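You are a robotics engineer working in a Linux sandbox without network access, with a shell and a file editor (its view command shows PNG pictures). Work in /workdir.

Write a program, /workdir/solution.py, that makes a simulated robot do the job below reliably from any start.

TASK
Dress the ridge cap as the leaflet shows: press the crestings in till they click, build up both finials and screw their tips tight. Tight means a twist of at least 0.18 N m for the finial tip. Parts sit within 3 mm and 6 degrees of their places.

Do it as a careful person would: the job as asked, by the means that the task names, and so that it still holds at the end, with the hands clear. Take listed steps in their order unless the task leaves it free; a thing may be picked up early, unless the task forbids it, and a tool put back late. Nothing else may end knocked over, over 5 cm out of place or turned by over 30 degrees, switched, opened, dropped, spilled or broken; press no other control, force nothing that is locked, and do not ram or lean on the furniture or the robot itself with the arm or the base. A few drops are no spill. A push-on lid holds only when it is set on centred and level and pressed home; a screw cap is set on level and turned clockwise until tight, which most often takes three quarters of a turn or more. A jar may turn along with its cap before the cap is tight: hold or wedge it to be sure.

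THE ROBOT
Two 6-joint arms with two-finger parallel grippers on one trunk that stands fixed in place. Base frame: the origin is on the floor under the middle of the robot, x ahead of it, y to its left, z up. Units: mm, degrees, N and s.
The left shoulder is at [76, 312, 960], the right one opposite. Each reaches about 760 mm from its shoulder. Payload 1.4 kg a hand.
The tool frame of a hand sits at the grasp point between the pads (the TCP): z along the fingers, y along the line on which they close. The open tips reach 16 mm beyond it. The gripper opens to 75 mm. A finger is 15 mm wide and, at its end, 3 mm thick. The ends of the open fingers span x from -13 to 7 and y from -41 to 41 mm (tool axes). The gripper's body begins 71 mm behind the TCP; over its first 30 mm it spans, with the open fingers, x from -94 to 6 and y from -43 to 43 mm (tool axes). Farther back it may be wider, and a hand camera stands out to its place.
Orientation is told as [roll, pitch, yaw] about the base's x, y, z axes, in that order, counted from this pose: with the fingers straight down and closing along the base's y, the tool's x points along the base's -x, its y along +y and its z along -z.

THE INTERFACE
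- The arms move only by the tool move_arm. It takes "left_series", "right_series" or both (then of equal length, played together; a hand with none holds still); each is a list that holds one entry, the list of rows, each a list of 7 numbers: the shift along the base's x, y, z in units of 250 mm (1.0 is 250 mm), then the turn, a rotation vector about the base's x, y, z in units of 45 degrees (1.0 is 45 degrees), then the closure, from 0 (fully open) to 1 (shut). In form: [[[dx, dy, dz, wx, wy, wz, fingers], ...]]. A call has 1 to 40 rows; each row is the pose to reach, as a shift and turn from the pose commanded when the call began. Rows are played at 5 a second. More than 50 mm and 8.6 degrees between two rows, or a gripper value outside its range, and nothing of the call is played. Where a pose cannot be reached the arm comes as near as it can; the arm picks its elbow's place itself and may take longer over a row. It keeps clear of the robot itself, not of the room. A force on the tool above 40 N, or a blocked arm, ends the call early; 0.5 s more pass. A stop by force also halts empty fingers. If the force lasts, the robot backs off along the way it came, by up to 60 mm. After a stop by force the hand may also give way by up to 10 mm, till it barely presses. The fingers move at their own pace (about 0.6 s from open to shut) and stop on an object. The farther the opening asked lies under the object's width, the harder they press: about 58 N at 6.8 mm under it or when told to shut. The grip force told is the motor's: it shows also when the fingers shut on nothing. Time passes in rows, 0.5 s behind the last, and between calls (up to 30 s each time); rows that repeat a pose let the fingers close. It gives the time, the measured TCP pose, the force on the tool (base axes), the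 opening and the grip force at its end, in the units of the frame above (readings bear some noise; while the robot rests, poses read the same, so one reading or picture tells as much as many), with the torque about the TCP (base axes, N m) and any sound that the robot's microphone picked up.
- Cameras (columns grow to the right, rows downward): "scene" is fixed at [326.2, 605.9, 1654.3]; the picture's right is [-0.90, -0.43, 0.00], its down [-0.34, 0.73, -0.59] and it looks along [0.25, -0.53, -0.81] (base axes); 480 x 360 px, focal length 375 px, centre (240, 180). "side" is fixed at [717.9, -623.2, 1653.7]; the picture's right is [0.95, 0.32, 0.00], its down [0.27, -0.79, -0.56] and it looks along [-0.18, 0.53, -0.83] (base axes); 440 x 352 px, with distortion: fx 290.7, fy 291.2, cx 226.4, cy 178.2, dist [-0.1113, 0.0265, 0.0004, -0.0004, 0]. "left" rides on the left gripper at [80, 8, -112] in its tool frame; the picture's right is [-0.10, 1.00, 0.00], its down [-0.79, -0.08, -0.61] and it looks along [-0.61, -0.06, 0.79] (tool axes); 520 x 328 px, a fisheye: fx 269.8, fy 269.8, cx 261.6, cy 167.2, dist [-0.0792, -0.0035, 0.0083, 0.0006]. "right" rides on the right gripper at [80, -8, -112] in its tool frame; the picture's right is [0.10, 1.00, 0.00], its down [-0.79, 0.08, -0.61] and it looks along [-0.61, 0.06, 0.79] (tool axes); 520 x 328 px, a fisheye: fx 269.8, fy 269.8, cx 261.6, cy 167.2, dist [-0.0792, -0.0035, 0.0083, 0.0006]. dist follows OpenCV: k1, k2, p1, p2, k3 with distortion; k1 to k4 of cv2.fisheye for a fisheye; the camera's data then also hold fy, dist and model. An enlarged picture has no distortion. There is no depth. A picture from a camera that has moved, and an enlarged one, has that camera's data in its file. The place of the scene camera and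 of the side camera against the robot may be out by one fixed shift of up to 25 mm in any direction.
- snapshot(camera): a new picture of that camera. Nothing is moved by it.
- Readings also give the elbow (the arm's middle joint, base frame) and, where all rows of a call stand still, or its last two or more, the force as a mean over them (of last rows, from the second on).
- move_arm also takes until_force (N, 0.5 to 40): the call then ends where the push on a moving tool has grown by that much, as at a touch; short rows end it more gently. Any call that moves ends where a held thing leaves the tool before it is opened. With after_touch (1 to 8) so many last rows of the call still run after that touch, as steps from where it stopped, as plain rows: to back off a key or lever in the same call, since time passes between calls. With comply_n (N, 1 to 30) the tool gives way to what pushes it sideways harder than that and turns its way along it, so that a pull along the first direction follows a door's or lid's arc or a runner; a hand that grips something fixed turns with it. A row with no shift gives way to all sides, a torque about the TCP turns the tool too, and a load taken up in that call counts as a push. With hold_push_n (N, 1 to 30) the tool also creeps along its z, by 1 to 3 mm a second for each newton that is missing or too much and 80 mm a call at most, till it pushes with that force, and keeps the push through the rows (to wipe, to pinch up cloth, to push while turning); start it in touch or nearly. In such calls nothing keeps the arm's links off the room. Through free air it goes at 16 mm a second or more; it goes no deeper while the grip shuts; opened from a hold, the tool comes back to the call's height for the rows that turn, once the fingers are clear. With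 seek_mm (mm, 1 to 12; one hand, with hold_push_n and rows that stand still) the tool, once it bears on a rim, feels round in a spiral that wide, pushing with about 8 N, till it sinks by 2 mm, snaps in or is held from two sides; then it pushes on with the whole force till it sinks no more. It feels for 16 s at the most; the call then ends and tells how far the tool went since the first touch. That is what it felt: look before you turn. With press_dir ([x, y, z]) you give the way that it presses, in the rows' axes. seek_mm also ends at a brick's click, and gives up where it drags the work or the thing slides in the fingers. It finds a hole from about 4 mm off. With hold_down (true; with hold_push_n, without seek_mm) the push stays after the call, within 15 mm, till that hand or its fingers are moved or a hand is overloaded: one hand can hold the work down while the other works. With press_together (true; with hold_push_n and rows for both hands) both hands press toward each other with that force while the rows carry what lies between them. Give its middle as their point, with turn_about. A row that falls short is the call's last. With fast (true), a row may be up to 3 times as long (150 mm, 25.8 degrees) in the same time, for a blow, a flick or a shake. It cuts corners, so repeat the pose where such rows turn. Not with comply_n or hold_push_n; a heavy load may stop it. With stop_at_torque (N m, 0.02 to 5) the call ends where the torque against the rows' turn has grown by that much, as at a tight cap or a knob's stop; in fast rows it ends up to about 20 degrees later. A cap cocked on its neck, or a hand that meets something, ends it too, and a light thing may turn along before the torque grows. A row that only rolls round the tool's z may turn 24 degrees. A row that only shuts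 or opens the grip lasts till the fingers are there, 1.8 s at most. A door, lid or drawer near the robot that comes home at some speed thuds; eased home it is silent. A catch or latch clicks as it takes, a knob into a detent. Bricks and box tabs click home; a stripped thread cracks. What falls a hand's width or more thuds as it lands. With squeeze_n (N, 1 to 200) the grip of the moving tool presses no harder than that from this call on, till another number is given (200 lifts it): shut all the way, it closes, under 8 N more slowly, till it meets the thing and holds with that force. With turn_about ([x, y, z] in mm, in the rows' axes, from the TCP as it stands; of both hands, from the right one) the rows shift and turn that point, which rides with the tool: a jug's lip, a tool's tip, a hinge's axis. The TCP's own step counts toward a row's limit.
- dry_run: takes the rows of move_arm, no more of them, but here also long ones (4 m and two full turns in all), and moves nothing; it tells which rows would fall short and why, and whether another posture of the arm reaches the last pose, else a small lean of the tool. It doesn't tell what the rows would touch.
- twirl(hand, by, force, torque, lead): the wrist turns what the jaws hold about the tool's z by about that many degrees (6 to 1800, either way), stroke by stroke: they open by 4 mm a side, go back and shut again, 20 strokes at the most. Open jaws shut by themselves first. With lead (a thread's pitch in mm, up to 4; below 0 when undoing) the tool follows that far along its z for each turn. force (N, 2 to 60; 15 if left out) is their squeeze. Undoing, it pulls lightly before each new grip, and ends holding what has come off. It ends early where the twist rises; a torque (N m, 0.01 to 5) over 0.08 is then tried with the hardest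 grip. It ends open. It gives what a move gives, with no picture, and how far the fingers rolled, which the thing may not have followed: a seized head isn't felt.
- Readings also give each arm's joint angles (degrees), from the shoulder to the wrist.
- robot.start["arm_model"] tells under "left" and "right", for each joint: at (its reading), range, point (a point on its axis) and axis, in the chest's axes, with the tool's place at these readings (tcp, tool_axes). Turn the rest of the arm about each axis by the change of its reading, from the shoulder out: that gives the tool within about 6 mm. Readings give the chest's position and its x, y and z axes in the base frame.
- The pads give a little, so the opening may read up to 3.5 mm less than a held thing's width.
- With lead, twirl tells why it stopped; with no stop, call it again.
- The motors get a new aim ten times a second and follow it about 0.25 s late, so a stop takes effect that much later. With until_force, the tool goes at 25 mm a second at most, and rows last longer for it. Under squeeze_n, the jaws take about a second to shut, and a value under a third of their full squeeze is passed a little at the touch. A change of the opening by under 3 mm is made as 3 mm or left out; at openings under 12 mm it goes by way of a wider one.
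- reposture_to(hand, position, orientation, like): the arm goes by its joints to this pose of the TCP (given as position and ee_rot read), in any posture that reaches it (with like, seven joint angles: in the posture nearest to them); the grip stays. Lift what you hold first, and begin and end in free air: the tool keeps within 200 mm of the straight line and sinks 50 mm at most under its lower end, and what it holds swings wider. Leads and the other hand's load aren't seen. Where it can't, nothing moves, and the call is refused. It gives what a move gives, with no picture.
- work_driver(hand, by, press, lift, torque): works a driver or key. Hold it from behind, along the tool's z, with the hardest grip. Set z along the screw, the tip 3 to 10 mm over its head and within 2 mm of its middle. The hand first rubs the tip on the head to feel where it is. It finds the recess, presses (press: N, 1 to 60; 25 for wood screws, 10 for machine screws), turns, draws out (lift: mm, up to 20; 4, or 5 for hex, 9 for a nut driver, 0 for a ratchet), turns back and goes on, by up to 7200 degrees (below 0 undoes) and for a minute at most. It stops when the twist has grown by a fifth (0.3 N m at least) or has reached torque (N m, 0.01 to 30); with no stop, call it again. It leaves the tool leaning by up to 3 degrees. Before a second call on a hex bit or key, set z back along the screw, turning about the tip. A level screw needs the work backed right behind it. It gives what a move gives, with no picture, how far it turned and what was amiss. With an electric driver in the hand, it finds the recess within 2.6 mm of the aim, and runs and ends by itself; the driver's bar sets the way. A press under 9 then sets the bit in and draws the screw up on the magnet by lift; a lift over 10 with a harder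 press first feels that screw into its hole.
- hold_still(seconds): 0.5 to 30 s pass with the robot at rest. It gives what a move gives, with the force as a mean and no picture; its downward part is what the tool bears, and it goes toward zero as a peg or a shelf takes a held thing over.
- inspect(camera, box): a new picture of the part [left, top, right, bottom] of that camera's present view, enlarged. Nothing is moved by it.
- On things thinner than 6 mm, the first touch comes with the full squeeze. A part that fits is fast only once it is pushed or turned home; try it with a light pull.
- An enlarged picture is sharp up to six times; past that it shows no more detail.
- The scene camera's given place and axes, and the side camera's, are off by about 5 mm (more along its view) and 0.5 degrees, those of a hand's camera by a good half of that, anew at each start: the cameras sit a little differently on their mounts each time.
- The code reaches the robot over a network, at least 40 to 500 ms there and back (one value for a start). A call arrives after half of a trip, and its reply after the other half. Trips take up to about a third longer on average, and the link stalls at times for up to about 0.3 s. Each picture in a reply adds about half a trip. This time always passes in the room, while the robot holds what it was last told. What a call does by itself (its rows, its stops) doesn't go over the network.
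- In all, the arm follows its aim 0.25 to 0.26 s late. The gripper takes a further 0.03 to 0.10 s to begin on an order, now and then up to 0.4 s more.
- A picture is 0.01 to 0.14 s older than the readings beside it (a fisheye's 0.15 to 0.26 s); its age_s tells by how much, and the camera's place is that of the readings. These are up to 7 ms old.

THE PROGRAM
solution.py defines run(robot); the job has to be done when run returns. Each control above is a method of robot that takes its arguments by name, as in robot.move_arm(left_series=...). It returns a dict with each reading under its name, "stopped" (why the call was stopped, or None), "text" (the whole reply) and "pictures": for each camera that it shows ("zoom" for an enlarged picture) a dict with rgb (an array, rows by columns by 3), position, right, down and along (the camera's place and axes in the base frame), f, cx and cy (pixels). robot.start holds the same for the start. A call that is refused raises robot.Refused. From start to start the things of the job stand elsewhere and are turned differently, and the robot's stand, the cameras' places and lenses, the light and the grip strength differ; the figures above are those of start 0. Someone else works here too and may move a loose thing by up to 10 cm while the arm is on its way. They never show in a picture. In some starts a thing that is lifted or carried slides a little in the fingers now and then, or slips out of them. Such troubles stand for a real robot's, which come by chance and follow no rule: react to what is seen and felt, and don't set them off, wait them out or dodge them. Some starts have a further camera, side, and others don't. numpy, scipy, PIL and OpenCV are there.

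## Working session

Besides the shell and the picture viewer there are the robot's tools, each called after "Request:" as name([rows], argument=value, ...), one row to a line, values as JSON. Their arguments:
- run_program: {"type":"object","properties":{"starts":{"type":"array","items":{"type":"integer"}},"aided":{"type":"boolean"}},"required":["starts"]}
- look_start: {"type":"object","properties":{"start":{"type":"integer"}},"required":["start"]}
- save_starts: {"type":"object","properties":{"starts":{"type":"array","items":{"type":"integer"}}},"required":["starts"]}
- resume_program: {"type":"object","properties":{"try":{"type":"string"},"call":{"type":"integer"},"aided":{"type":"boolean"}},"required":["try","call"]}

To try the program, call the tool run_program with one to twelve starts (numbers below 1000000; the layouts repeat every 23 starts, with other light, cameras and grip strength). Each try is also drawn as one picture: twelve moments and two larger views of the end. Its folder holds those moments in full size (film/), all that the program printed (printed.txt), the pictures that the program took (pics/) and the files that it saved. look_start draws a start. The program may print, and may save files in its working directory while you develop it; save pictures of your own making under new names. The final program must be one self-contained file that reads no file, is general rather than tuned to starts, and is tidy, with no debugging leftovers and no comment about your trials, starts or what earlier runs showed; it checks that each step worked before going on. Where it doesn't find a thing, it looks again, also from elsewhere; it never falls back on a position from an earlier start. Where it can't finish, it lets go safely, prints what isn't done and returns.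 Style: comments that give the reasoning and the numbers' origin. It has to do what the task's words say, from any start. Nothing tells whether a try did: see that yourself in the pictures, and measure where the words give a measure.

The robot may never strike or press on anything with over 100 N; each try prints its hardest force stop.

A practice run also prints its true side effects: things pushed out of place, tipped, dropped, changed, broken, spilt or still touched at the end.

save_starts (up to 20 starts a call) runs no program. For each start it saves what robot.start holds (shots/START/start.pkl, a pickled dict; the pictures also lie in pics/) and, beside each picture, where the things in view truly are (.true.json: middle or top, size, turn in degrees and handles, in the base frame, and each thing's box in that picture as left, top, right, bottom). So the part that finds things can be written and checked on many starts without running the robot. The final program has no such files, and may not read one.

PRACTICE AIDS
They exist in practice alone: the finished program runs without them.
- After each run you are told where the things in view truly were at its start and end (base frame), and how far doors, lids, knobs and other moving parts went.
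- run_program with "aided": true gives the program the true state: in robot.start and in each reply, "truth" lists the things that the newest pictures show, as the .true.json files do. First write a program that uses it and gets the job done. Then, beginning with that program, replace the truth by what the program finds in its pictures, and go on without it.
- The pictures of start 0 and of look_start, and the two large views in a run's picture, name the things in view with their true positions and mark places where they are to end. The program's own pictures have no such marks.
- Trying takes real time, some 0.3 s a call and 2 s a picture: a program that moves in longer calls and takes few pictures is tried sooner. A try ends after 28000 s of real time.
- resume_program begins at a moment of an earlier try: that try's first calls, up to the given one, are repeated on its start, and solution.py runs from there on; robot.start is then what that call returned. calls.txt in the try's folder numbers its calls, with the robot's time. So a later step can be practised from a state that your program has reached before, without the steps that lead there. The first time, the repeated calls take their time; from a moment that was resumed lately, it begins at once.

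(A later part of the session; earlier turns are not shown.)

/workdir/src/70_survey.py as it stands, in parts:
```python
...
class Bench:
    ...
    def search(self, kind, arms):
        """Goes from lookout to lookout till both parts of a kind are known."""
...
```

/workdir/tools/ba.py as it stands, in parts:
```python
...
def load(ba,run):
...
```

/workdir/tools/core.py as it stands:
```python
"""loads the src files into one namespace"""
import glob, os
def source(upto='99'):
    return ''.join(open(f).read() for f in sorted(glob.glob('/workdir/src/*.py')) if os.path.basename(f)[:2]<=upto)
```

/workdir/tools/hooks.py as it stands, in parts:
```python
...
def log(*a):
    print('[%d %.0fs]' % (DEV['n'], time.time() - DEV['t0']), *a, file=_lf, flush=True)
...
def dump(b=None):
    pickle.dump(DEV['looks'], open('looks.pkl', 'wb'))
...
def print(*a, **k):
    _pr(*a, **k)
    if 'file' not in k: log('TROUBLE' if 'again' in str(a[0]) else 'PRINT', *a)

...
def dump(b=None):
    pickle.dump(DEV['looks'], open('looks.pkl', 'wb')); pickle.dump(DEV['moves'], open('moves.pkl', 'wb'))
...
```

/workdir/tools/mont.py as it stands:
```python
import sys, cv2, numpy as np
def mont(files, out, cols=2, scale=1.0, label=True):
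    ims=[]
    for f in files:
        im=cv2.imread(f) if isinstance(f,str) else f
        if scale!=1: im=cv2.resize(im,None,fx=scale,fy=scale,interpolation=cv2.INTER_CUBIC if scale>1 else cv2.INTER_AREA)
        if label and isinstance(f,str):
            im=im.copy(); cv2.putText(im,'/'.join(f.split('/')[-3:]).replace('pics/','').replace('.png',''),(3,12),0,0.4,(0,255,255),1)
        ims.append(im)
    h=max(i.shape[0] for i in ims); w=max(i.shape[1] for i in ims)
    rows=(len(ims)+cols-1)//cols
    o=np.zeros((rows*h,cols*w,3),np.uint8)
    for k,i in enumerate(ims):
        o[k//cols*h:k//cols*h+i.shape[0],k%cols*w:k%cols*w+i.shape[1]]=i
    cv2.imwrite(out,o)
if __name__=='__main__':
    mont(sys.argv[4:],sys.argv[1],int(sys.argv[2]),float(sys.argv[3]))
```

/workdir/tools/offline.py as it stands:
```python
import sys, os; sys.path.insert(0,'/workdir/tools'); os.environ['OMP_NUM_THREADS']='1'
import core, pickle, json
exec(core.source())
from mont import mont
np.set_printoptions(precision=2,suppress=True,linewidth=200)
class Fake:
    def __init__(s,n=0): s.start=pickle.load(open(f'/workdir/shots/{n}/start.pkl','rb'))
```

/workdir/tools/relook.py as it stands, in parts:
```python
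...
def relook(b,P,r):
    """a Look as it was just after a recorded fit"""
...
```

View /tmp/m1.png

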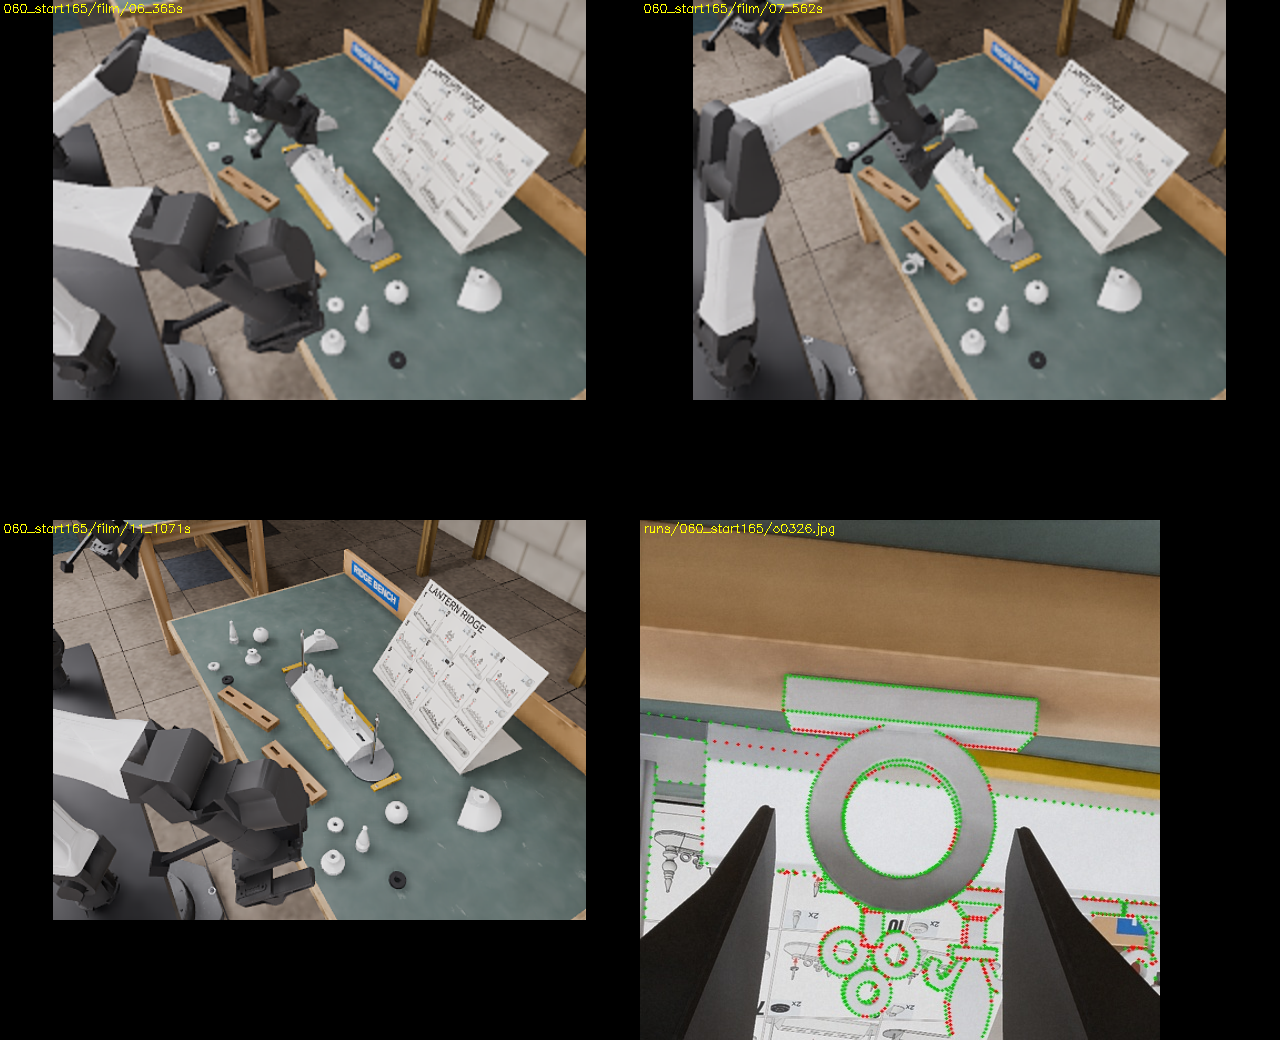

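```bash
cd /workdir; grep "  fit" runs/060_start163/log.txt | sed 's/  */ /g; s/\.0\b//g' | cut -c1-190 | awk -F'[][ ]' '$2<=82 || ($2>=177 && $2<=290)' | head -64
```

```text
[4 3s] fit l [4] d [0. 0. 0.] [0. 0. 0.] f1:0.85/80 f-1:0.89/77
[6 5s] fit l [4, 5, 6] d [0. 0. 0.] [0. 0. 0.] f1:0.87/294 f-1:0.64/302
[10 16s] fit l [8, 9, 10] d [-2.21 1.48 4.03] [ 0.29 0.06 -0.04] ridge:0.66/805
[11 19s] fit l [11] d [-0.1 -0.02 -0.2 ] [ 0.01 0.03 -0.02] ridge:0.73/313
[18 43s] fit l [18] d [ 0.5 0.31 -0.3 ] [-0.03 -0.03 0.06] collar:0.53/98
[23 53s] fit l [23] d [ 2.49 -0.95 2.02] [-0.19 -0.35 -0.14] ridge:0.39/263 collar:0.62/29
[24 55s] fit l [24] d [-0.16 -0.1 -0.64] [-0.02 -0.06 0.04] washer:0.74/126
[27 67s] fit l [27] d [ 1.13 1.33 -0.99] [-0.06 -0.07 0.08] globe:0.75/112
[33 82s] fit l [33] d [-3.75 -0.33 -2.26] [ 0.15 0.52 -0.8 ] ridge:0.43/196 collar:0.28/28 washer:0.21/33 globe:0.21/33
[33 83s] fit l [33] d [-0.85 3.52 0.07] [ 0.02 -0.03 0.52] collar:0.81/27
[33 83s] fit l [33] d [-0.41 2.92 -0.11] [ 0.04 -0.09 0.27] washer:0.63/31
[33 83s] fit l [33] d [-0.39 2.45 0.04] [ 0.01 -0.03 0.34] globe:0.83/33
[42 105s] fit l [42] d [-0.98 1.74 -3.45] [ 0.33 0.56 -0.46] ridge:0.51/213 collar:0.51/7 globe:0.20/10
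[44 111s] fit l [44] d [-0. 0.03 -0.05] [ 0. -0.02 -0.02] pedestal:0.52/47
[49 116s] fit r [49] d [0. 0. 0.] [ 0. -0. 0.] f1:0.93/78 f-1:0.73/82
[51 118s] fit r [49, 50, 51] d [0. 0. 0.] [ 0. -0. 0.] f1:0.88/296 f-1:0.82/297
[55 132s] fit r [53, 54, 55] d [-7.67 9.2 6.97] [-0.44 -0.75 -0.4 ] ridge:0.77/780
[56 135s] fit r [56] d [ 0.13 -0.02 -0.03] [-0.02 -0.02 0.01] ridge:0.74/294 collar:0.26/20 washer:0.32/25 globe:0.33/21 pedestal:0.19/41
[56 135s] fit r [56] d [-0.72 -1.4 0.06] [-0.02 0.02 -0.14] pedestal:0.71/39
[57 137s] fit r [57] d [-1.86 1.1 0.27] [-0.05 0.02 -0.19] hood:0.77/214
[58 142s] fit r [58] d [0.21 0.27 0.31] [-0.04 0.04 0.01] globe:0.83/104
[59 144s] fit r [59] d [-0.1 0.24 0.09] [-0.01 0.01 -0.02] pedestal:0.81/44
[60 148s] fit r [60] d [0.04 0.05 0.13] [-0.01 0.02 -0.02] lily:0.61/315
[61 151s] fit r [61] d [-0. -0.09 0.03] [ 0. 0. -0.] clover:0.74/196
[62 153s] fit r [62] d [-0.06 0.07 0.03] [-0. -0. -0.] tip:0.80/117
[63 155s] fit r [63] d [0.04 0.13 0.03] [-0.01 -0. 0.01] washer:0.94/44
[64 158s] fit r [64] d [ 0.05 -0. 0.03] [-0. -0. 0.01] clover:0.72/315
[65 161s] fit r [65] d [-0.08 0.02 0.01] [-0. -0.01 -0.02] ring:0.88/218
[66 163s] fit r [66] d [ 0.02 -0.05 0. ] [ 0. -0. -0.] lily:0.69/137
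[70 169s] fit r [70] d [0.27 2.49 0.88] [ 0.53 -0.1 0.36] ridge:0.78/265 collar:0.34/18 washer:0.32/21 globe:0.26/20 pedestal:0.75/38 hood:0.80/23 globe:0.89/31 pedestal:0.80/42 lily:0.71/91
[71 170s] fit r [71] d [ 0.03 -0.02 0.03] [-0. 0. 0.] collar:0.77/101
[72 173s] fit r [72] d [-0.03 -0.09 -0.01] [-0. -0. -0.] ring:0.90/78
[75 176s] fit r [75] d [-2.37 -1.89 1.16] [ 0.28 -0.18 0.53] ridge:0.76/175 collar:0.26/10 washer:0.26/9 pedestal:0.68/24 hood:0.75/44 globe:0.86/33 pedestal:0.65/50 lily:0.66/70 clover:0.64
[78 179s] fit r [78] d [-1.19 -2.3 1.25] [-0.16 -0.11 -0.03] ridge:0.85/249 hood:0.82/64 globe:0.76/13 lily:0.47/11 tip:0.87/39 washer:0.89/26 clover:0.66/42 ring:0.77/31
[182 322s] fit l [182] d [ 0.37 -1.29 0.74] [-0.42 -0.2 0.01] ridge:0.34/141 collar:0.28/24 globe:0.12/17 pedestal:0.32/63 hood:0.26/38 globe:0.27/18 lily:0.32/99 clover:0.22/212 tip:0.24/32
[182 322s] fit l [182] d [-0.52 0.09 -0.03] [-0.01 0.01 0.02] pedestal:0.57/57
[183 323s] fit l [183] d [-0.04 -0.04 0.01] [ 0. -0.02 -0. ] ridge:0.24/183 pedestal:0.39/37 lily:0.24/225 clover:0.16/254 lily:0.26/210
[187 328s] fit l [187] d [-1.46 -1.23 -0.19] [-0.14 0.14 -0.17] ridge:0.38/285 collar:0.29/31 globe:0.26/33 pedestal:0.24/51 hood:0.25/33 globe:0.88/22 lily:0.41/71 tip:0.57/25 washer:0.30/1
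[187 328s] fit l [187] d [-0.07 -0.08 -0.02] [-0. 0. 0.] collar:0.73/32
[187 328s] fit l [187] d [-0.11 -0.13 -0.13] [-0.02 0. 0.01] globe:0.85/34
[187 328s] fit l [187] d [ 0.48 -0.06 -0.06] [-0. -0.01 -0.03] pedestal:0.76/51
[187 328s] fit l [187] d [ 0.2 -0.29 -0.01] [-0.02 -0.04 -0.02] hood:0.71/37
[187 328s] fit l [187] d [-0.1 0.01 -0.03] [ 0. -0. -0.] clover:0.63/67
[187 328s] fit l [187] d [-0.05 0.04 -0. ] [ 0. -0. -0.] ring:0.63/40
[194 340s] fit l [194] d [ 0.28 -0.57 2.4 ] [-0.29 -0.31 0.16] ridge:0.41/248 collar:0.49/29 washer:0.30/35 globe:0.51/30 pedestal:0.79/45 hood:0.62/33 globe:0.76/20 pedestal:0.68/25 lily:0.
[194 340s] fit l [194] d [-0.07 -0.01 -0.06] [-0.01 -0. 0. ] washer:0.76/35
[194 340s] fit l [194] d [-0.13 -0.02 -0.06] [-0. -0.01 0. ] ring:0.61/55
[200 349s] fit l [200] d [-0.58 2.73 -1.09] [0.41 0.19 0.38] ridge:0.39/190 collar:0.39/28 washer:0.23/33 globe:0.25/33 pedestal:0.31/37 hood:0.16/27 globe:0.00/9 lily:0.38/46 tip:0.45/18 cl
[200 349s] fit l [200] d [-0.19 0.47 0.07] [ 0.01 -0.01 0.02] collar:0.78/27
[200 349s] fit l [200] d [-0.07 0.44 -0.03] [ 0. -0.02 0.01] washer:0.61/33
[200 349s] fit l [200] d [-0.1 0.44 0.05] [ 0.01 -0.01 0.02] globe:0.83/33
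[200 349s] fit l [200] d [-0.29 0.38 -0.01] [ 0.01 -0.01 0.03] pedestal:0.74/36
[206 356s] fit l [206] d [-0.33 2.31 -2.48] [0.44 0.3 0.07] ridge:0.36/198 pedestal:0.74/44 hood:0.23/23 lily:0.43/46 lily:0.45/55
[213 366s] fit r [213] d [ 0.24 0.31 -0.26] [ 0.08 0.1 -0.18] ridge:0.75/306 collar:0.37/19 washer:0.17/16 globe:0.27/20 pedestal:0.14/41 hood:0.26/57 globe:0.84/34 pedestal:0.78/42 lily:0.5
[213 366s] fit r [213] d [ 0.03 -0.38 -0.03] [-0. 0. -0.03] pedestal:0.79/40
[213 366s] fit r [213] d [-0.1 0.28 -0.03] [0.01 0.02 0.02] hood:0.90/54
[213 366s] fit r [213] d [ 0.07 -0.01 0.01] [0. 0. 0.] clover:0.71/82
[213 367s] fit r [213] d [0.09 0.06 0.01] [ 0. 0. -0.] ring:0.77/38
[214 372s] fit r [214] d [-0.05 0. -0.03] [-0. -0.01 -0. ] clover:0.69/179
[220 381s] fit l [220] d [ 0.81 -1.65 2.09] [-0.38 -0.27 -0.05] ridge:0.35/145 collar:0.27/19 globe:0.25/19 pedestal:0.38/64 hood:0.25/38 globe:0.23/19 lily:0.29/97 tip:0.19/31 clover:0.41/1
[220 381s] fit l [220] d [-0.25 -0.22 0.03] [-0. 0. -0.03] ring:0.65/77
[221 382s] fit l [221] d [-0.05 -0.01 -0. ] [ 0. -0.01 0. ] ridge:0.33/193 pedestal:0.11/8 lily:0.20/224 lily:0.31/209 clover:0.16/256
[225 386s] fit l [225] d [-1.11 -2.62 -0.07] [-0.37 0.13 -0.16] ridge:0.48/290 collar:0.17/33 globe:0.17/33 pedestal:0.39/50 hood:0.20/36 globe:0.65/22 lily:0.45/64 tip:0.67/26 washer:0.41/1
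[225 386s] fit l [225] d [ 0.08 -0.36 -0.11] [-0.01 0. -0.02] collar:0.75/32
```

```bash
cd /workdir; python3 - <<'EOF'
import glob,re
rows=[]
for d in sorted(glob.glob('runs/04[36]_start*')+glob.glob('runs/05[079]_start*')+glob.glob('runs/060_start*')):
    out={'l':[], 'r':[]}
    for l in open(d+'/log.txt'):
        if 'SURVEYED' in l: break
        m=re.search(r'fit (l|r) \[([\d, ]+)\].* ridge:([\d.]+)/(\d+)',l)
        if m: out[m[1]].append(float(m[3]))
    for a in 'lr':
        if out[a]: rows.append((min(out[a]),d[5:],a,out[a]))
rows.sort()
for r in rows[:14]: print(r[1],r[2],r[3])
import numpy as np
print(len(rows), np.percentile([r[3][0] for r in rows],[0,2,5,25,50,75,100]))
print(sorted((r[3][0],r[1],r[2]) for r in rows)[:8])
EOF
python3 tools/mont.py /tmp/m1.png 3 0.8 runs/060_start163/o0008.jpg runs/060_start163/o0009.jpg runs/060_start163/o0010.jpg runs/060_start163/o0023.jpg runs/060_start163/o0033.jpg runs/060_start163/o0053.jpg
```

```text
060_start163 l [0.66, 0.73, 0.39, 0.43, 0.51]
043_start25 r [0.42, 0.42, 0.54, 0.47]
043_start25 l [0.62, 0.62, 0.47, 0.53, 0.61]
057_start117 l [0.64, 0.69, 0.57, 0.57, 0.58]
043_start33 r [0.58, 0.64, 0.67, 0.75]
043_start31 l [0.62, 0.62, 0.59, 0.6, 0.59]
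046_start47 l [0.8, 0.74, 0.74, 0.59, 0.81]
043_start24 l [0.68, 0.67, 0.68, 0.61, 0.71]
043_start23 l [0.64, 0.62, 0.71, 0.65, 0.76]
043_start27 l [0.7, 0.69, 0.7, 0.62, 0.69]
043_start33 l [0.65, 0.67, 0.68, 0.66, 0.62]
043_start7 l [0.62, 0.63, 0.72, 0.75, 0.77]
046_start49 r [0.78, 0.85, 0.84, 0.62, 0.81]
057_start116 l [0.76, 0.71, 0.76, 0.62, 0.76]
132 [0.42 0.62 0.64 0.73 0.78 0.81 0.84]
[(0.42, '043_start25', 'r'), (0.58, '043_start33', 'r'), (0.62, '043_start25', 'l'), (0.62, '043_start31', 'l'), (0.62, '043_start7', 'l'), (0.63, '043_start31', 'r'), (0.64, '043_start23', 'l'), (0.64, '057_start117', 'l')]
```

View /tmp/m1.png

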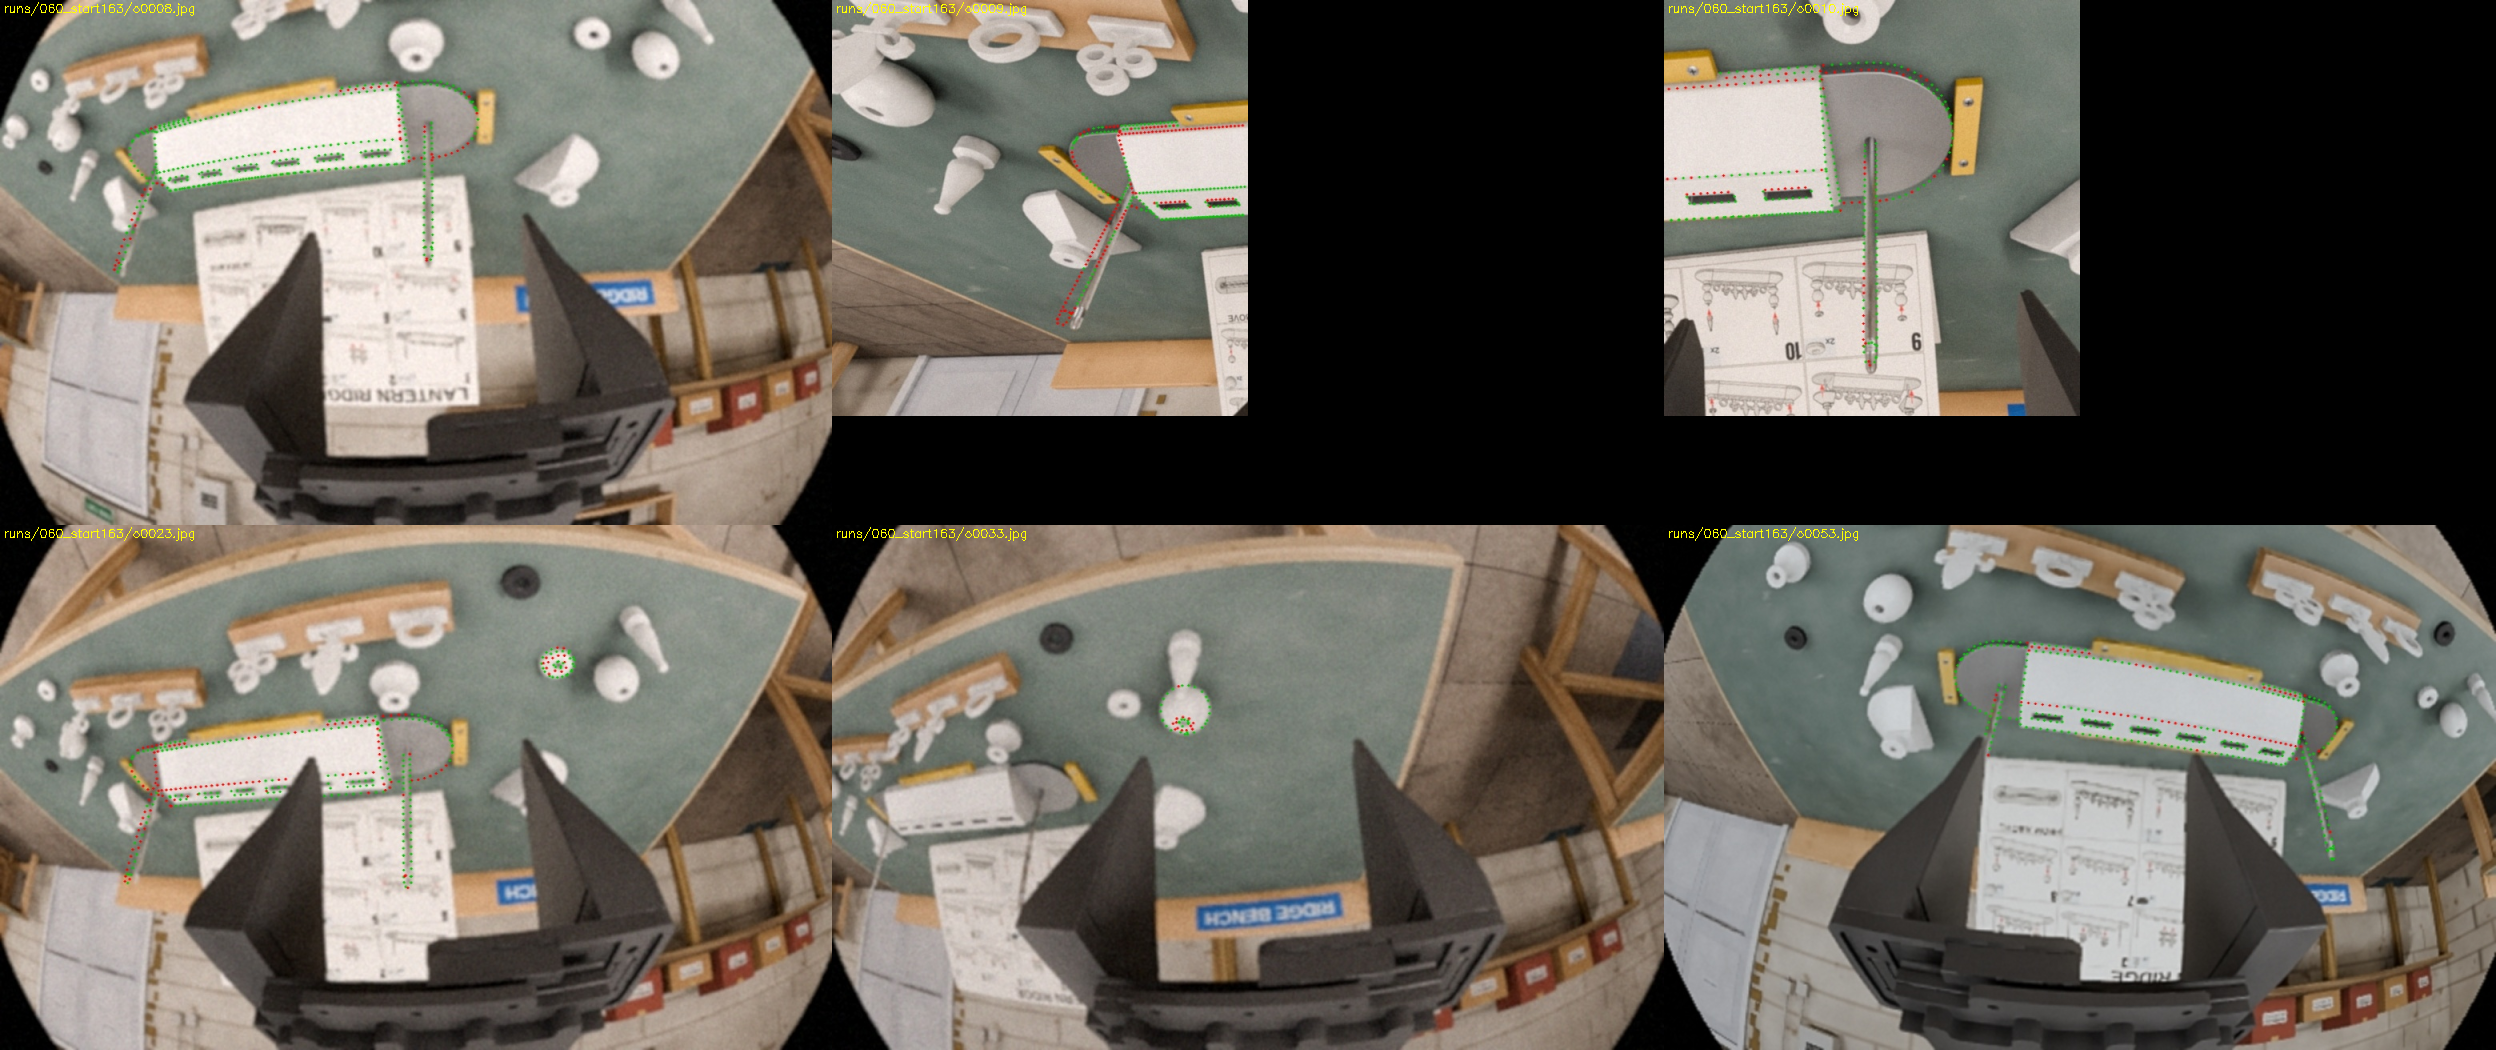

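```bash
cd /workdir; sed -n 1,33p tools/hooks.py | cut -c1-260; grep -n "def resume" -A22 tools/hooks.py | cut -c1-220; nproc; free -g | head -2
```

```text
# ---- development hooks
import pickle, time, os, traceback, copy
np.set_printoptions(precision=2, suppress=True, linewidth=200)
DEV = dict(n=0, t0=time.time(), truth=[], looks=[], moves=[], t=0)
_lf = open('log.txt', 'w')
def log(*a):
    print('[%d %.0fs]' % (DEV['n'], time.time() - DEV['t0']), *a, file=_lf, flush=True)
class Proxy:
    def __init__(s, r): s._r = r; s.start = r.start; s.Refused = r.Refused; DEV['truth0'] = r.start.get('truth')
    def __getattr__(s, name):
        f = getattr(s._r, name)
        def g(**k):
            r = f(**k); DEV['n'] += 1
            if r.get('truth'): DEV['truth'] = r['truth']
            for p in r.get('pictures', {}).values(): p['n'] = DEV['n']
            if name not in ('snapshot', 'inspect'):
                extra = {a: b for a, b in r.items() if not a.startswith(('left_', 'right_', 'chest', 'left joints', 'right joints')) and a not in ('t', 'text', 'stopped', 'pictures', 'truth', 'stops so far')}
                if extra: log('EXTRA', extra)
            return r
        return g
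_vi = View.__init__
def _v(self, p): _vi(self, p); self.n = p.get('n', 0); self.pic = {k: v for k, v in p.items() if k != 'rgb'}
View.__init__ = _v
def nm(t): return t.kind if isinstance(t, Thing) else 'f%d' % t
def overlay(look, view, targets, tag=''):
    im = view.rgb[..., ::-1].copy(); k = 2 if view.fisheye is not None else 1
    im = cv2.resize(im, None, fx=k, fy=k, interpolation=cv2.INTER_CUBIC)
    for v, t, o, _ in look.outlines([view], targets, look.belief.mean):
        off, st = view.edge_offsets(o.at, o.normals, o.sign, 3)
        for p, a, b in zip(o.at, off, st):
            cv2.circle(im, tuple(np.round(((p + .5) * k - .5) * 8).astype(int)), 8, (0, 200, 0) if abs(a) < 1.5 and b > 1 else (0, 0, 255), -1, cv2.LINE_AA, 3)
    cv2.imwrite('o%04d%s.jpg' % (view.n, tag), im)
84:def resume(robot, run, tag):
85-    d = pickle.load(open('/workdir/runs/%s/ck_%s.pkl' % (run, tag), 'rb'))
86-    st = pickle.load(open('/workdir/runs/%s/start.pkl' % run, 'rb')); pickle.dump(st, open('start.pkl', 'wb')); return restore(Proxy(robot), d, st)
87-def begin(robot):
88-    pickle.dump(dict(robot.start), open('start.pkl', 'wb')); return Bench(Proxy(robot))
89-def begin(robot):
90-    pickle.dump(dict(robot.start), open('start.pkl', 'wb')); return Fitter(Proxy(robot))
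91-_set = Arm.settle
92-def _s(self, goal, point, tol, *a, **k):
93-    n = DEV['n']; m0 = self.off_by(goal, point, np.ones(6))[0]; r = _set(self, goal, point, tol, *a, **k)
94-    log('  settle', m0, '->', self.off_by(goal, point, np.ones(6))[0], 'tries', DEV['n'] - n, 'J3 %.0f' % self.q[2]); return r
95-Arm.settle = _s
96-def state(a, goal=None, tag=''):
97-    T = a.tool(); s = ''
98-    if a.held and goal is not None:
99-        E = inverse(goal) @ T @ a.held.at(); s = 'part %s %s' % (E[:3, 3], turn_of(E))
100-    log(tag, 'tool', T[:3, 3], s, 'F', a.reply[a.name + '_contact_force'], 'w', a.width, a.squeeze, 'lag', a.aim - a.q)
101-def trace(cls, name, after=None, before=None):
102-    f = getattr(cls, name)
103-    def g(self, *a, **k):
104-        if before: before(self, *a, **k)
105-        r = f(self, *a, **k)
106-        if after: after(self, r, *a, **k)
2
               total        used        free      shared  buff/cache   available
Mem:               3           0           3           0           0           3
```

```bash
cd /workdir; sed -n 1,137p src/30_pictures.py; sed -n 42,62p src/20_shapes.py; sed -n 62,117p src/20_shapes.py
```

```text
# ---------------------------------------------------------------- pictures

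class View:
    """One picture with its lens, and the edges in it."""

    def __init__(self, picture):
        self.rgb = picture["rgb"]
        self.size = np.array(self.rgb.shape[1::-1])
        U, _, V = np.linalg.svd(np.column_stack([picture[k] for k in ("right", "down", "along")]))
        self.told_pose = pose(picture["position"], U @ V)
        self.focal = np.array([picture["f"], picture.get("fy", picture["f"])])
        self.centre = np.array([picture["cx"], picture["cy"]]) - 0.5
        self.fisheye = None
        if picture.get("model") == "fisheye":
            self.fisheye = np.r_[picture["dist"][::-1], 1.0]
        # The root evens out the contrast of edges in light and in shade.
        self.image = cv2.GaussianBlur(np.sqrt(self.rgb.astype(np.float32) * 255), (0, 0), 0.8)
        self._edge_maps = {}

    def pixels(self, points):
        """Where points of the camera's frame show in the picture."""
        across, depth = points[..., :2], points[..., 2:]
        if self.fisheye is None:
            return across / np.maximum(depth, 1e-3) * self.focal + self.centre
        r = np.linalg.norm(across, axis=-1, keepdims=True) + 1e-9
        angle = np.arctan2(r, depth)
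        bent = angle * np.polyval(self.fisheye, np.minimum(angle, 1.4) ** 2)
        return across * bent / r * self.focal + self.centre

    def rays(self, pixels):
        """The directions, in the camera's frame, in which pixels of the fisheye look."""
        m = (np.asarray(pixels, float) - self.centre) / self.focal
        angle = bent = np.linalg.norm(m, axis=-1, keepdims=True)
        for _ in range(8):
            angle = bent / np.polyval(self.fisheye, np.minimum(angle, 1.4) ** 2)
        return np.concatenate([unit(m) * np.sin(angle), np.cos(angle)], -1)

    def shows(self, points, margin=3):
        at = self.pixels(points)
        # The fisheye's picture turns black some 60 degrees off its axis.
        return ((at > margin) & (at < self.size - 1 - margin)).all(-1) & (unit(points)[..., 2] > 0.5)

    def edge_offsets(self, at, normals, sign, reach):
        """How far along its normal each point has its likeliest edge, and that edge's strength.

        sign is 1 where the picture should get darker along the normal, -1 brighter, 0 either.
        """
        steps = np.arange(-reach - 2, reach + 2.1)
        along = normals[:, ::-1] * (-1, 1)
        profile = 0
        for aside in (-2, 0, 2):
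            P = ((at + aside * along)[:, None] + steps[:, None] * normals[:, None]).astype(np.float32)
            profile += cv2.remap(self.image, P[..., 0], P[..., 1], cv2.INTER_LINEAR,
                                 borderMode=cv2.BORDER_REPLICATE) / 3
        slope = (profile[:, 2:] - profile[:, :-2]) / 2
        strength = np.sqrt((slope ** 2).mean(2))
        before, here, after = strength[:, :-2], strength[:, 1:-1], strength[:, 2:]
        steps = steps[2:-2]
        peak = np.where((here >= before) & (here > after), here, 0)
        merit = peak / (peak + 2.5) * np.exp(-0.5 * (steps / (0.7 * reach)) ** 2)
        merit *= np.where(slope[:, 1:-1, 2] * sign[:, None] > 0, 0.5, 1)
        best = np.arange(len(at)), merit.argmax(1)
        curve = np.minimum(before[best] - 2 * here[best] + after[best], -1e-6)
        offset = steps[best[1]] + np.clip(0.5 * (before[best] - after[best]) / curve, -0.5, 0.5)
        return offset, peak[best]

    def edge_maps(self, shrink):
        """How much of an edge there is near each pixel of the picture shrunk by that factor.

        Maps 0 to 15 are for the ways in which it may get brighter, 16 to 23 for edges of either
        sign. The mean over all ways is taken off, so that clutter earns nothing.
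        """
        if shrink not in self._edge_maps:
            small = cv2.resize(self.image, None, fx=1 / shrink, fy=1 / shrink,
                               interpolation=cv2.INTER_AREA).min(2)
            gx, gy = cv2.Sobel(small, cv2.CV_32F, 1, 0) / 8, cv2.Sobel(small, cv2.CV_32F, 0, 1) / 8
            size = np.hypot(gx, gy) + 1e-3
            maps = []
            for a in np.arange(16, dtype=np.float32) * np.float32(np.pi / 8):
                m = size / (size + 4) * np.maximum((gx * np.cos(a) + gy * np.sin(a)) / size, 0) ** 6
                maps.append(cv2.GaussianBlur(cv2.dilate(m, np.ones((3, 3))), (0, 0), 1))
            maps = np.array(maps)
            opposite = np.roll(maps, 8, 0)
            maps = np.concatenate([np.maximum(maps, 0.5 * opposite),
                                   0.7 * np.maximum(maps, opposite)[:8]]) - maps.mean(0)
            maps[:, [0, -1]] = maps[:, :, [0, -1]] = 0
            self._edge_maps[shrink] = maps
        return self._edge_maps[shrink]


def hidden(points, solids):
    """Which points of the camera's frame lie behind any of the solids (shape, pose)."""
    result = np.zeros(len(points), bool)
    distance = np.linalg.norm(points, axis=1)
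    rays = points / distance[:, None]
    for shape, T in solids:
        middle = apply(T, shape.middle)
        near = np.nonzero(~result & (np.linalg.norm(np.cross(rays, middle), axis=1) < shape.radius))[0]
        if len(near):
            t = apply(T, shape.corners)[shape.triangles[shape.facing(T)]]
            walls = np.cross(t, np.roll(t, -1, 1))
            a, b, c = (rays[near] @ walls[:, k].T for k in range(3))
            i, j = np.nonzero((a <= 0) & (b <= 0) & (c <= 0))
            depth = (walls[j, 0] * t[j, 2]).sum(1) / (a[i, j] + b[i, j] + c[i, j] - 1e-12)
            result[near[i[(depth > 0) & (depth < distance[near[i]] - 0.6)]]] = True
    return result


Contour = namedtuple("Contour", "own points at normals rim sign")


def contour(view, shape, T, others=(), most=300):
    """Points on the outline and the creases of a shape, as far as the view should show them.

    They come in the shape's own frame, in the camera's and in pixels, with outward normals.
    """
    front = shape.facing(T)[shape.faces_at]
    rim = front[:, 0] != front[:, 1]
    edges = np.nonzero(rim | (shape.creased & front[:, 0]))[0]
    A, B = (apply(T, shape.corners[shape.edges[edges, k]]) for k in (0, 1))
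    length = np.linalg.norm(unit(A) - unit(B), axis=1) * view.focal[0]
    ends = np.cumsum(length)
    stations = np.arange(2, ends[-1], 4.0)
    i = np.searchsorted(ends, stations)
    points = B[i] + (A - B)[i] * ((ends[i] - stations) / length[i])[:, None]
    keep = np.nonzero(view.shows(points))[0]
    keep = keep[::1 + len(keep) // (2 * most)]
    keep = keep[~hidden(points[keep], [*others, (shape, T)])]
    i, points = i[keep], points[keep]
    at = view.pixels(points)
    normals = unit(view.pixels(points + 0.01 * unit(B - A)[i]) - at)[:, ::-1] * (1, -1)
    outward = shape.normals[shape.faces_at[edges[i]]].sum(1) @ T[:3, :3].T
    flip = (normals * (view.pixels(points + 0.01 * outward) - at)).sum(1) < 0
    normals[flip] *= -1
    return Contour(apply(inverse(T), points), points, at, normals, rim[edges[i]],
                   (rim * shape.tone)[edges[i]])
        return round_side + [(-25.1, r, z), (-25.1, -r, z)]
    return [loft([level(54.9, 0), level(54.9, 5.4), level(15.6, 40.7)]),
            bored([(16.8, 39.7), (16.8, 54)], 4.8)]


def cresting_pieces(kind):
    def mirrored(half):
        return plate(half + [(-x, z) for x, z in half[::-1]], 5.7)
    pieces = [block((-24, 24, -7, 7, 0), (-24, 24, -7, 7, 6.5))]
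    if kind == "ring":
        return pieces + [hoop(0, 24.2, 11.5, 18.5, 5.0)]
    pieces += [mirrored([(12, 6), (4.7, 14.2)]), mirrored([(4.7, 13), (4.7, 30)])]
    if kind == "clover":
        return pieces + [hoop(x, z, 4.9, 11, 5.7) for x, z in ((12, 33.2), (-12, 33.2), (0, 51.2))]
    curl = band([(3.5, 33), (9.5, 46.3), (15.5, 49), (21.5, 46), (23.3, 39.2), (20.8, 33.5)],
                [(8, 33), (12.7, 41.5), (15.2, 43), (16.7, 42.5), (17.8, 38.7), (16.3, 35)], 5.0)
    return pieces + [block((-11, 11, -3.7, 3.7, 27.4), (-11, 11, -3.7, 3.7, 32.8)),
                     mirrored([(3.1, 32.3), (9.1, 44.6), (10.9, 54.9), (8.9, 65.8), (3.1, 80)]),
                     curl, moved(curl, standing(0, 0, 0, 180))]



def ridge_pieces():
    """The ridge cap along x, with its base plate, its two rods and the mouths of its slots."""
    half_round = [(178 + 53.8 * np.cos(a), 53.8 * np.sin(a))
                  for a in np.radians(np.linspace(-90, 90, 17))]
    base = half_round + [(-x, -y) for x, y in half_round]
    pieces = [loft([[(x, y, z) for x, y in base] for z in (0, PLATE_TOP)]),
              block(*[(-151.8, 151.8, -w, w, z) for w, z in ((55.1, 7), (55.1, 13.6), (17.9, RIDGE_TOP))])]
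    rod = lathe([(3.7, 6), (3.7, 166.7), (3.3, 166.9), (3.3, 174.3), (1.9, ROD_TOP)], 16)
    pieces += [moved(rod, standing(x, 0, 0)) for x in (-ROD_X, ROD_X)]
    for x in (np.arange(6) - 2.5) * SLOT_PITCH:
        pieces.append(block(*[(x - 15.3, x + 15.3, -4.3, 4.3, RIDGE_TOP + z) for z in (-1, 0.01)]))
    return pieces


PIECES = {kind: cresting_pieces(kind) for kind in CRESTINGS}
PIECES.update(
    hood=hood_pieces(),
    washer=[bored([(16.2, 0), (17.1, 0.9), (17.1, 7.1), (16.2, 8)])],
    pedestal=[bored([(24.1, 0), (24.1, 9), (15.8, 15), (12.1, 19.1), (10.5, 29.1), (13.2, 31.8), (13.7, 36)])],
    globe=[bored([(24.1 * np.cos(a), 22 + 24.1 * np.sin(a))
                  for a in np.linspace(-1, 1, 15) * np.arcsin(22 / 24.1)])],
    collar=[bored([(14.2, 0), (17.1, 2.6), (17.1, 8.7), (14.2, 12)])],
    tip=[lathe([(14.1, 0), (14.1, 14.9), (8.6, 19.9), (11.9, 30.4), (3.6, 70.2), (4.7, 73.2), (4.7, 76.9),
                (3.4, 79)])])
SHAPES = {kind: Shape(pieces, tone=-1 if kind == "washer" else 1) for kind, pieces in PIECES.items()}
SHAPES["ridge"] = Shape(ridge_pieces(), tone=[0, 1, 0, 0] + 6 * [-1])
# The four bars on the table between which the ridge lies.
CLEATS = Shape([moved(block(*[(-length, length, near, near + 15, z) for z in (0, top)]), standing(0, 0, 0, yaw))
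                for length, near, top, first in ((90, 55.6, 12, 0), (35, 232.5, 7, 90))
                for yaw in (first, first + 180)])

# In the hand a cresting also shows its tenon, and the fingers' shade can make any part look dark.
TENON_PIECE = block((-12.5, 12.5, -2.5, 2.5, -TENON), (-15, 15, -3.9, 3.9, -10), (-15, 15, -3.9, 3.9, 1))
LIFTED = {kind: Shape(pieces + [TENON_PIECE] * (kind in CRESTINGS), tone=0) for kind, pieces in PIECES.items()}

# A finger's cross-sections in the tool's frame, from its root to its end:
# z, x of the upper and the lower edge, y of the pad, y of the back at the lower and the upper edge.
FINGER = np.array([(-66, -84.0, 5.2, 2.7, 28.6, 16), (-47, -50.5, 6.8, 2.2, 22.1, 11),
                   (-28, -39.1, 6.9, 1.2, 14.0, 7), (-12, -29.1, 6.6, 0.9, 7.6, 5),
                   (1, -17.4, 6.4, 0.1, 5.4, 3.5), (8, -11.2, 6.6, 0.1, 4.1, 3),
                   (15.5, -4.5, 6.3, 0.1, 2.9, 2)])


def finger_shape(side, margin=0.0):
    rings = np.array([[(upper - margin, pad - margin, z), (lower + margin, pad - margin, z),
                       (lower + margin, back + margin, z), (upper - margin, thin + margin, z)]
                      for z, upper, lower, pad, back, thin in FINGER])
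    rings[-1, :, 2] += margin
    return Shape([loft(rings if side > 0 else rings[:, ::-1] * (1, -1, 1))], tone=-1)


PAD = np.array([1.0, 0.0, 9.0])      # the middle of the fingertips' pads, in the tool's frame
FINGERS = {side: finger_shape(side) for side in (1, -1)}
# As screens the fingers are taken a little larger, so that their edges aren't taken for a part's.
FINGER_SCREENS = {side: finger_shape(side, 0.8) for side in (1, -1)}
```

```bash
cd /workdir; ls tools /tmp/*.py | tr '\n' ' '; grep -l "looks.pkl" tools/*.py /tmp/*.py; grep -n "shake" -l tools/*.py /tmp/*.py
```

```text
/tmp/a.py /tmp/absent.py /tmp/arc.py /tmp/d.py /tmp/e1.py /tmp/e2.py /tmp/e3.py /tmp/e4.py /tmp/far.py /tmp/fr.py /tmp/h.py /tmp/hb.py /tmp/l.py /tmp/lay.py /tmp/lay2.py /tmp/map.py /tmp/pl.py /tmp/pres.py /tmp/ps.py /tmp/ps2.py /tmp/ps3.py /tmp/q.py /tmp/q2.py /tmp/reach.py /tmp/sol_final_v1.py /tmp/t.py /tmp/t1.py /tmp/t12.py /tmp/t13.py /tmp/t2.py /tmp/t3.py /tmp/t4.py  tools: armfit.py ba.py core.py devbase.py e1.py e2.py e3.py ed.py fitfinger.py geo.py hooks.py kin.py lay.py mont.py offline.py plot.py recs.py relook.py shapes0.py x1.py x10.py x11.py x12.py x2.py x3.py x4.py x5.py x6.py x7.py x8.py x9.py tools/armfit.py
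tools/hooks.py
/tmp/a.py
/tmp/absent.py
/tmp/hb.py
/tmp/pres.py
/tmp/t.py
/tmp/t1.py
/tmp/t2.py
/tmp/t3.py
/tmp/t4.py
/tmp/sol_final_v1.py
```

```bash
cd /workdir; cat tools/relook.py | cut -c1-220 | head -50; cat tools/recs.py | cut -c1-220 | head -20
```

```text
exec(open('/workdir/tools/recs.py').read())
def relook(b,P,r):
    """a Look as it was just after a recorded fit"""
    a=b.arms[r['arm']!='left']; a.q,a.way,a.width,a.told_mount=r['q'],r['way'],r['width'],r['told_mount']
    b.belief.mean=r['mean'].copy(); b.belief.cov=np.diag(np.minimum(r['sig0'],1.0)**2*.3+1e-8)
    pool={t.slot[0]:t for t in [b.ridge]+b.spare}; things=[]; tg=[]
    for k,s,g,h,t in r['things']:
        th=pool[s[0]]; th.kind,th.guess,th.fitted_to=k,g,None; th.holder=h and b.arms[h!='left']; things.append(th)
        if t: tg.append(th)
    L=Look.__new__(Look); L.arm,L.belief,L.things=a,b.belief,things; L.views=[view_of(P,n,p) for n,p in r['views']]; L.wide=L.views[0]
    L.torques=a.weight_torques(a.q); L.quality,L.seen,L.proof={}, {}, {}; b.things=things
    return L,tg
exec(open('/workdir/tools/offline.py').read())
import glob
def pics_of(run):
    """call number -> picture file"""
    calls=[l.split() for l in open(run+'/calls.txt')]; ns=[int(c[0]) for c in calls if c[-1] in('snapshot','inspect')]
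    fs=[f for f in sorted(glob.glob(run+'/pics/*.png'),key=lambda f:int(os.path.basename(f).split('_')[0])) if not os.path.basename(f).startswith('000_')]
    return dict(zip(ns[-len(fs):],fs))
def bench_of(run):
    f=Fake(); f.start=pickle.load(open(run+'/start.pkl','rb')); return Bench(f)
def rec_scene(b,r):
    """camera pose and things (kind, pose in camera frame) of a recorded fit"""
    a=b.arms[r['arm']!='left']; m=r['mean']; hand=inverse(r['told_mount']@nudge(m[a.mount])); room=hand@inverse(r['tool'])
    return [(k,(hand if h else room)@g@nudge(m[s]),h) for k,s,g,h,t in r['things'] if h in(None,r['arm'])]
def view_of(P,n,p): return View(dict(p,rgb=cv2.imread(P[n])[...,::-1].copy()))
def rectify(v,T,y,x0,x1,z0,z1,s=10):
    X,Z=np.meshgrid(np.arange(x0,x1,1/s),np.arange(z1,z0,-1/s)); Y=y(X,Z) if callable(y) else np.full_like(X,y)
    at=v.pixels(apply(T,np.stack([X,Y,Z],-1))).astype(np.float32); im=cv2.remap(v.rgb[...,::-1],at[...,0],at[...,1],cv2.INTER_CUBIC).copy()
    for x in range(x0,x1,5):
        for z in range(z0,z1,5): cv2.circle(im,((x-x0)*s,(z1-z)*s),1,(0,0,255) if x%10==0 and z%10==0 else (255,0,0),-1)
    for x in range(x0,x1,10): cv2.putText(im,str(x),((x-x0)*s,12),0,.4,(0,0,255))
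```

```bash
cd /workdir; cat tools/offline.py | head -12 | cut -c1-200; cat > /tmp/mk_bear.py <<'EOF'
exec(open('/workdir/tools/relook.py').read())
out=[]
for run in sorted(glob.glob('/workdir/runs/04[36]_start*')+glob.glob('/workdir/runs/05[079]_start*')+glob.glob('/workdir/runs/060_start*')):
    try: looks=pickle.load(open(run+'/looks.pkl','rb'))
    except Exception as e: print(run,e); continue
    calls=[l.split() for l in open(run+'/calls.txt')]; ns=[int(c[0]) for c in calls if c[-1] in('snapshot','inspect')]
    fs=[f for f in sorted(glob.glob(run+'/pics/*.png'),key=lambda f:int(os.path.basename(f).split('_')[0])) if not os.path.basename(f).startswith('000_')]
    P=dict(zip(ns,fs))
    for arm in ('left','right'):
        r=next((r for r in looks if r['arm']==arm and len(r['views'])==3 and 'ridge' in r['quality']),None)
        if r is None: continue
        ok=all(n in P and ('zoom' in P[n])==(k>0) for k,(n,p) in enumerate(r['views']))
        if ok: out.append((run,arm,r,{n:P[n] for n,p in r['views']}))
        else: print('bad',run,arm)
pickle.dump(out,open('/tmp/bear.pkl','wb')); print(len(out))
EOF
python3 /tmp/mk_bear.py 2>&1 | tail -8
```

```text
import sys, os; sys.path.insert(0,'/workdir/tools'); os.environ['OMP_NUM_THREADS']='1'
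import core, pickle, json
exec(core.source())
from mont import mont
np.set_printoptions(precision=2,suppress=True,linewidth=200)
class Fake:
    def __init__(s,n=0): s.start=pickle.load(open(f'/workdir/shots/{n}/start.pkl','rb'))
108
```

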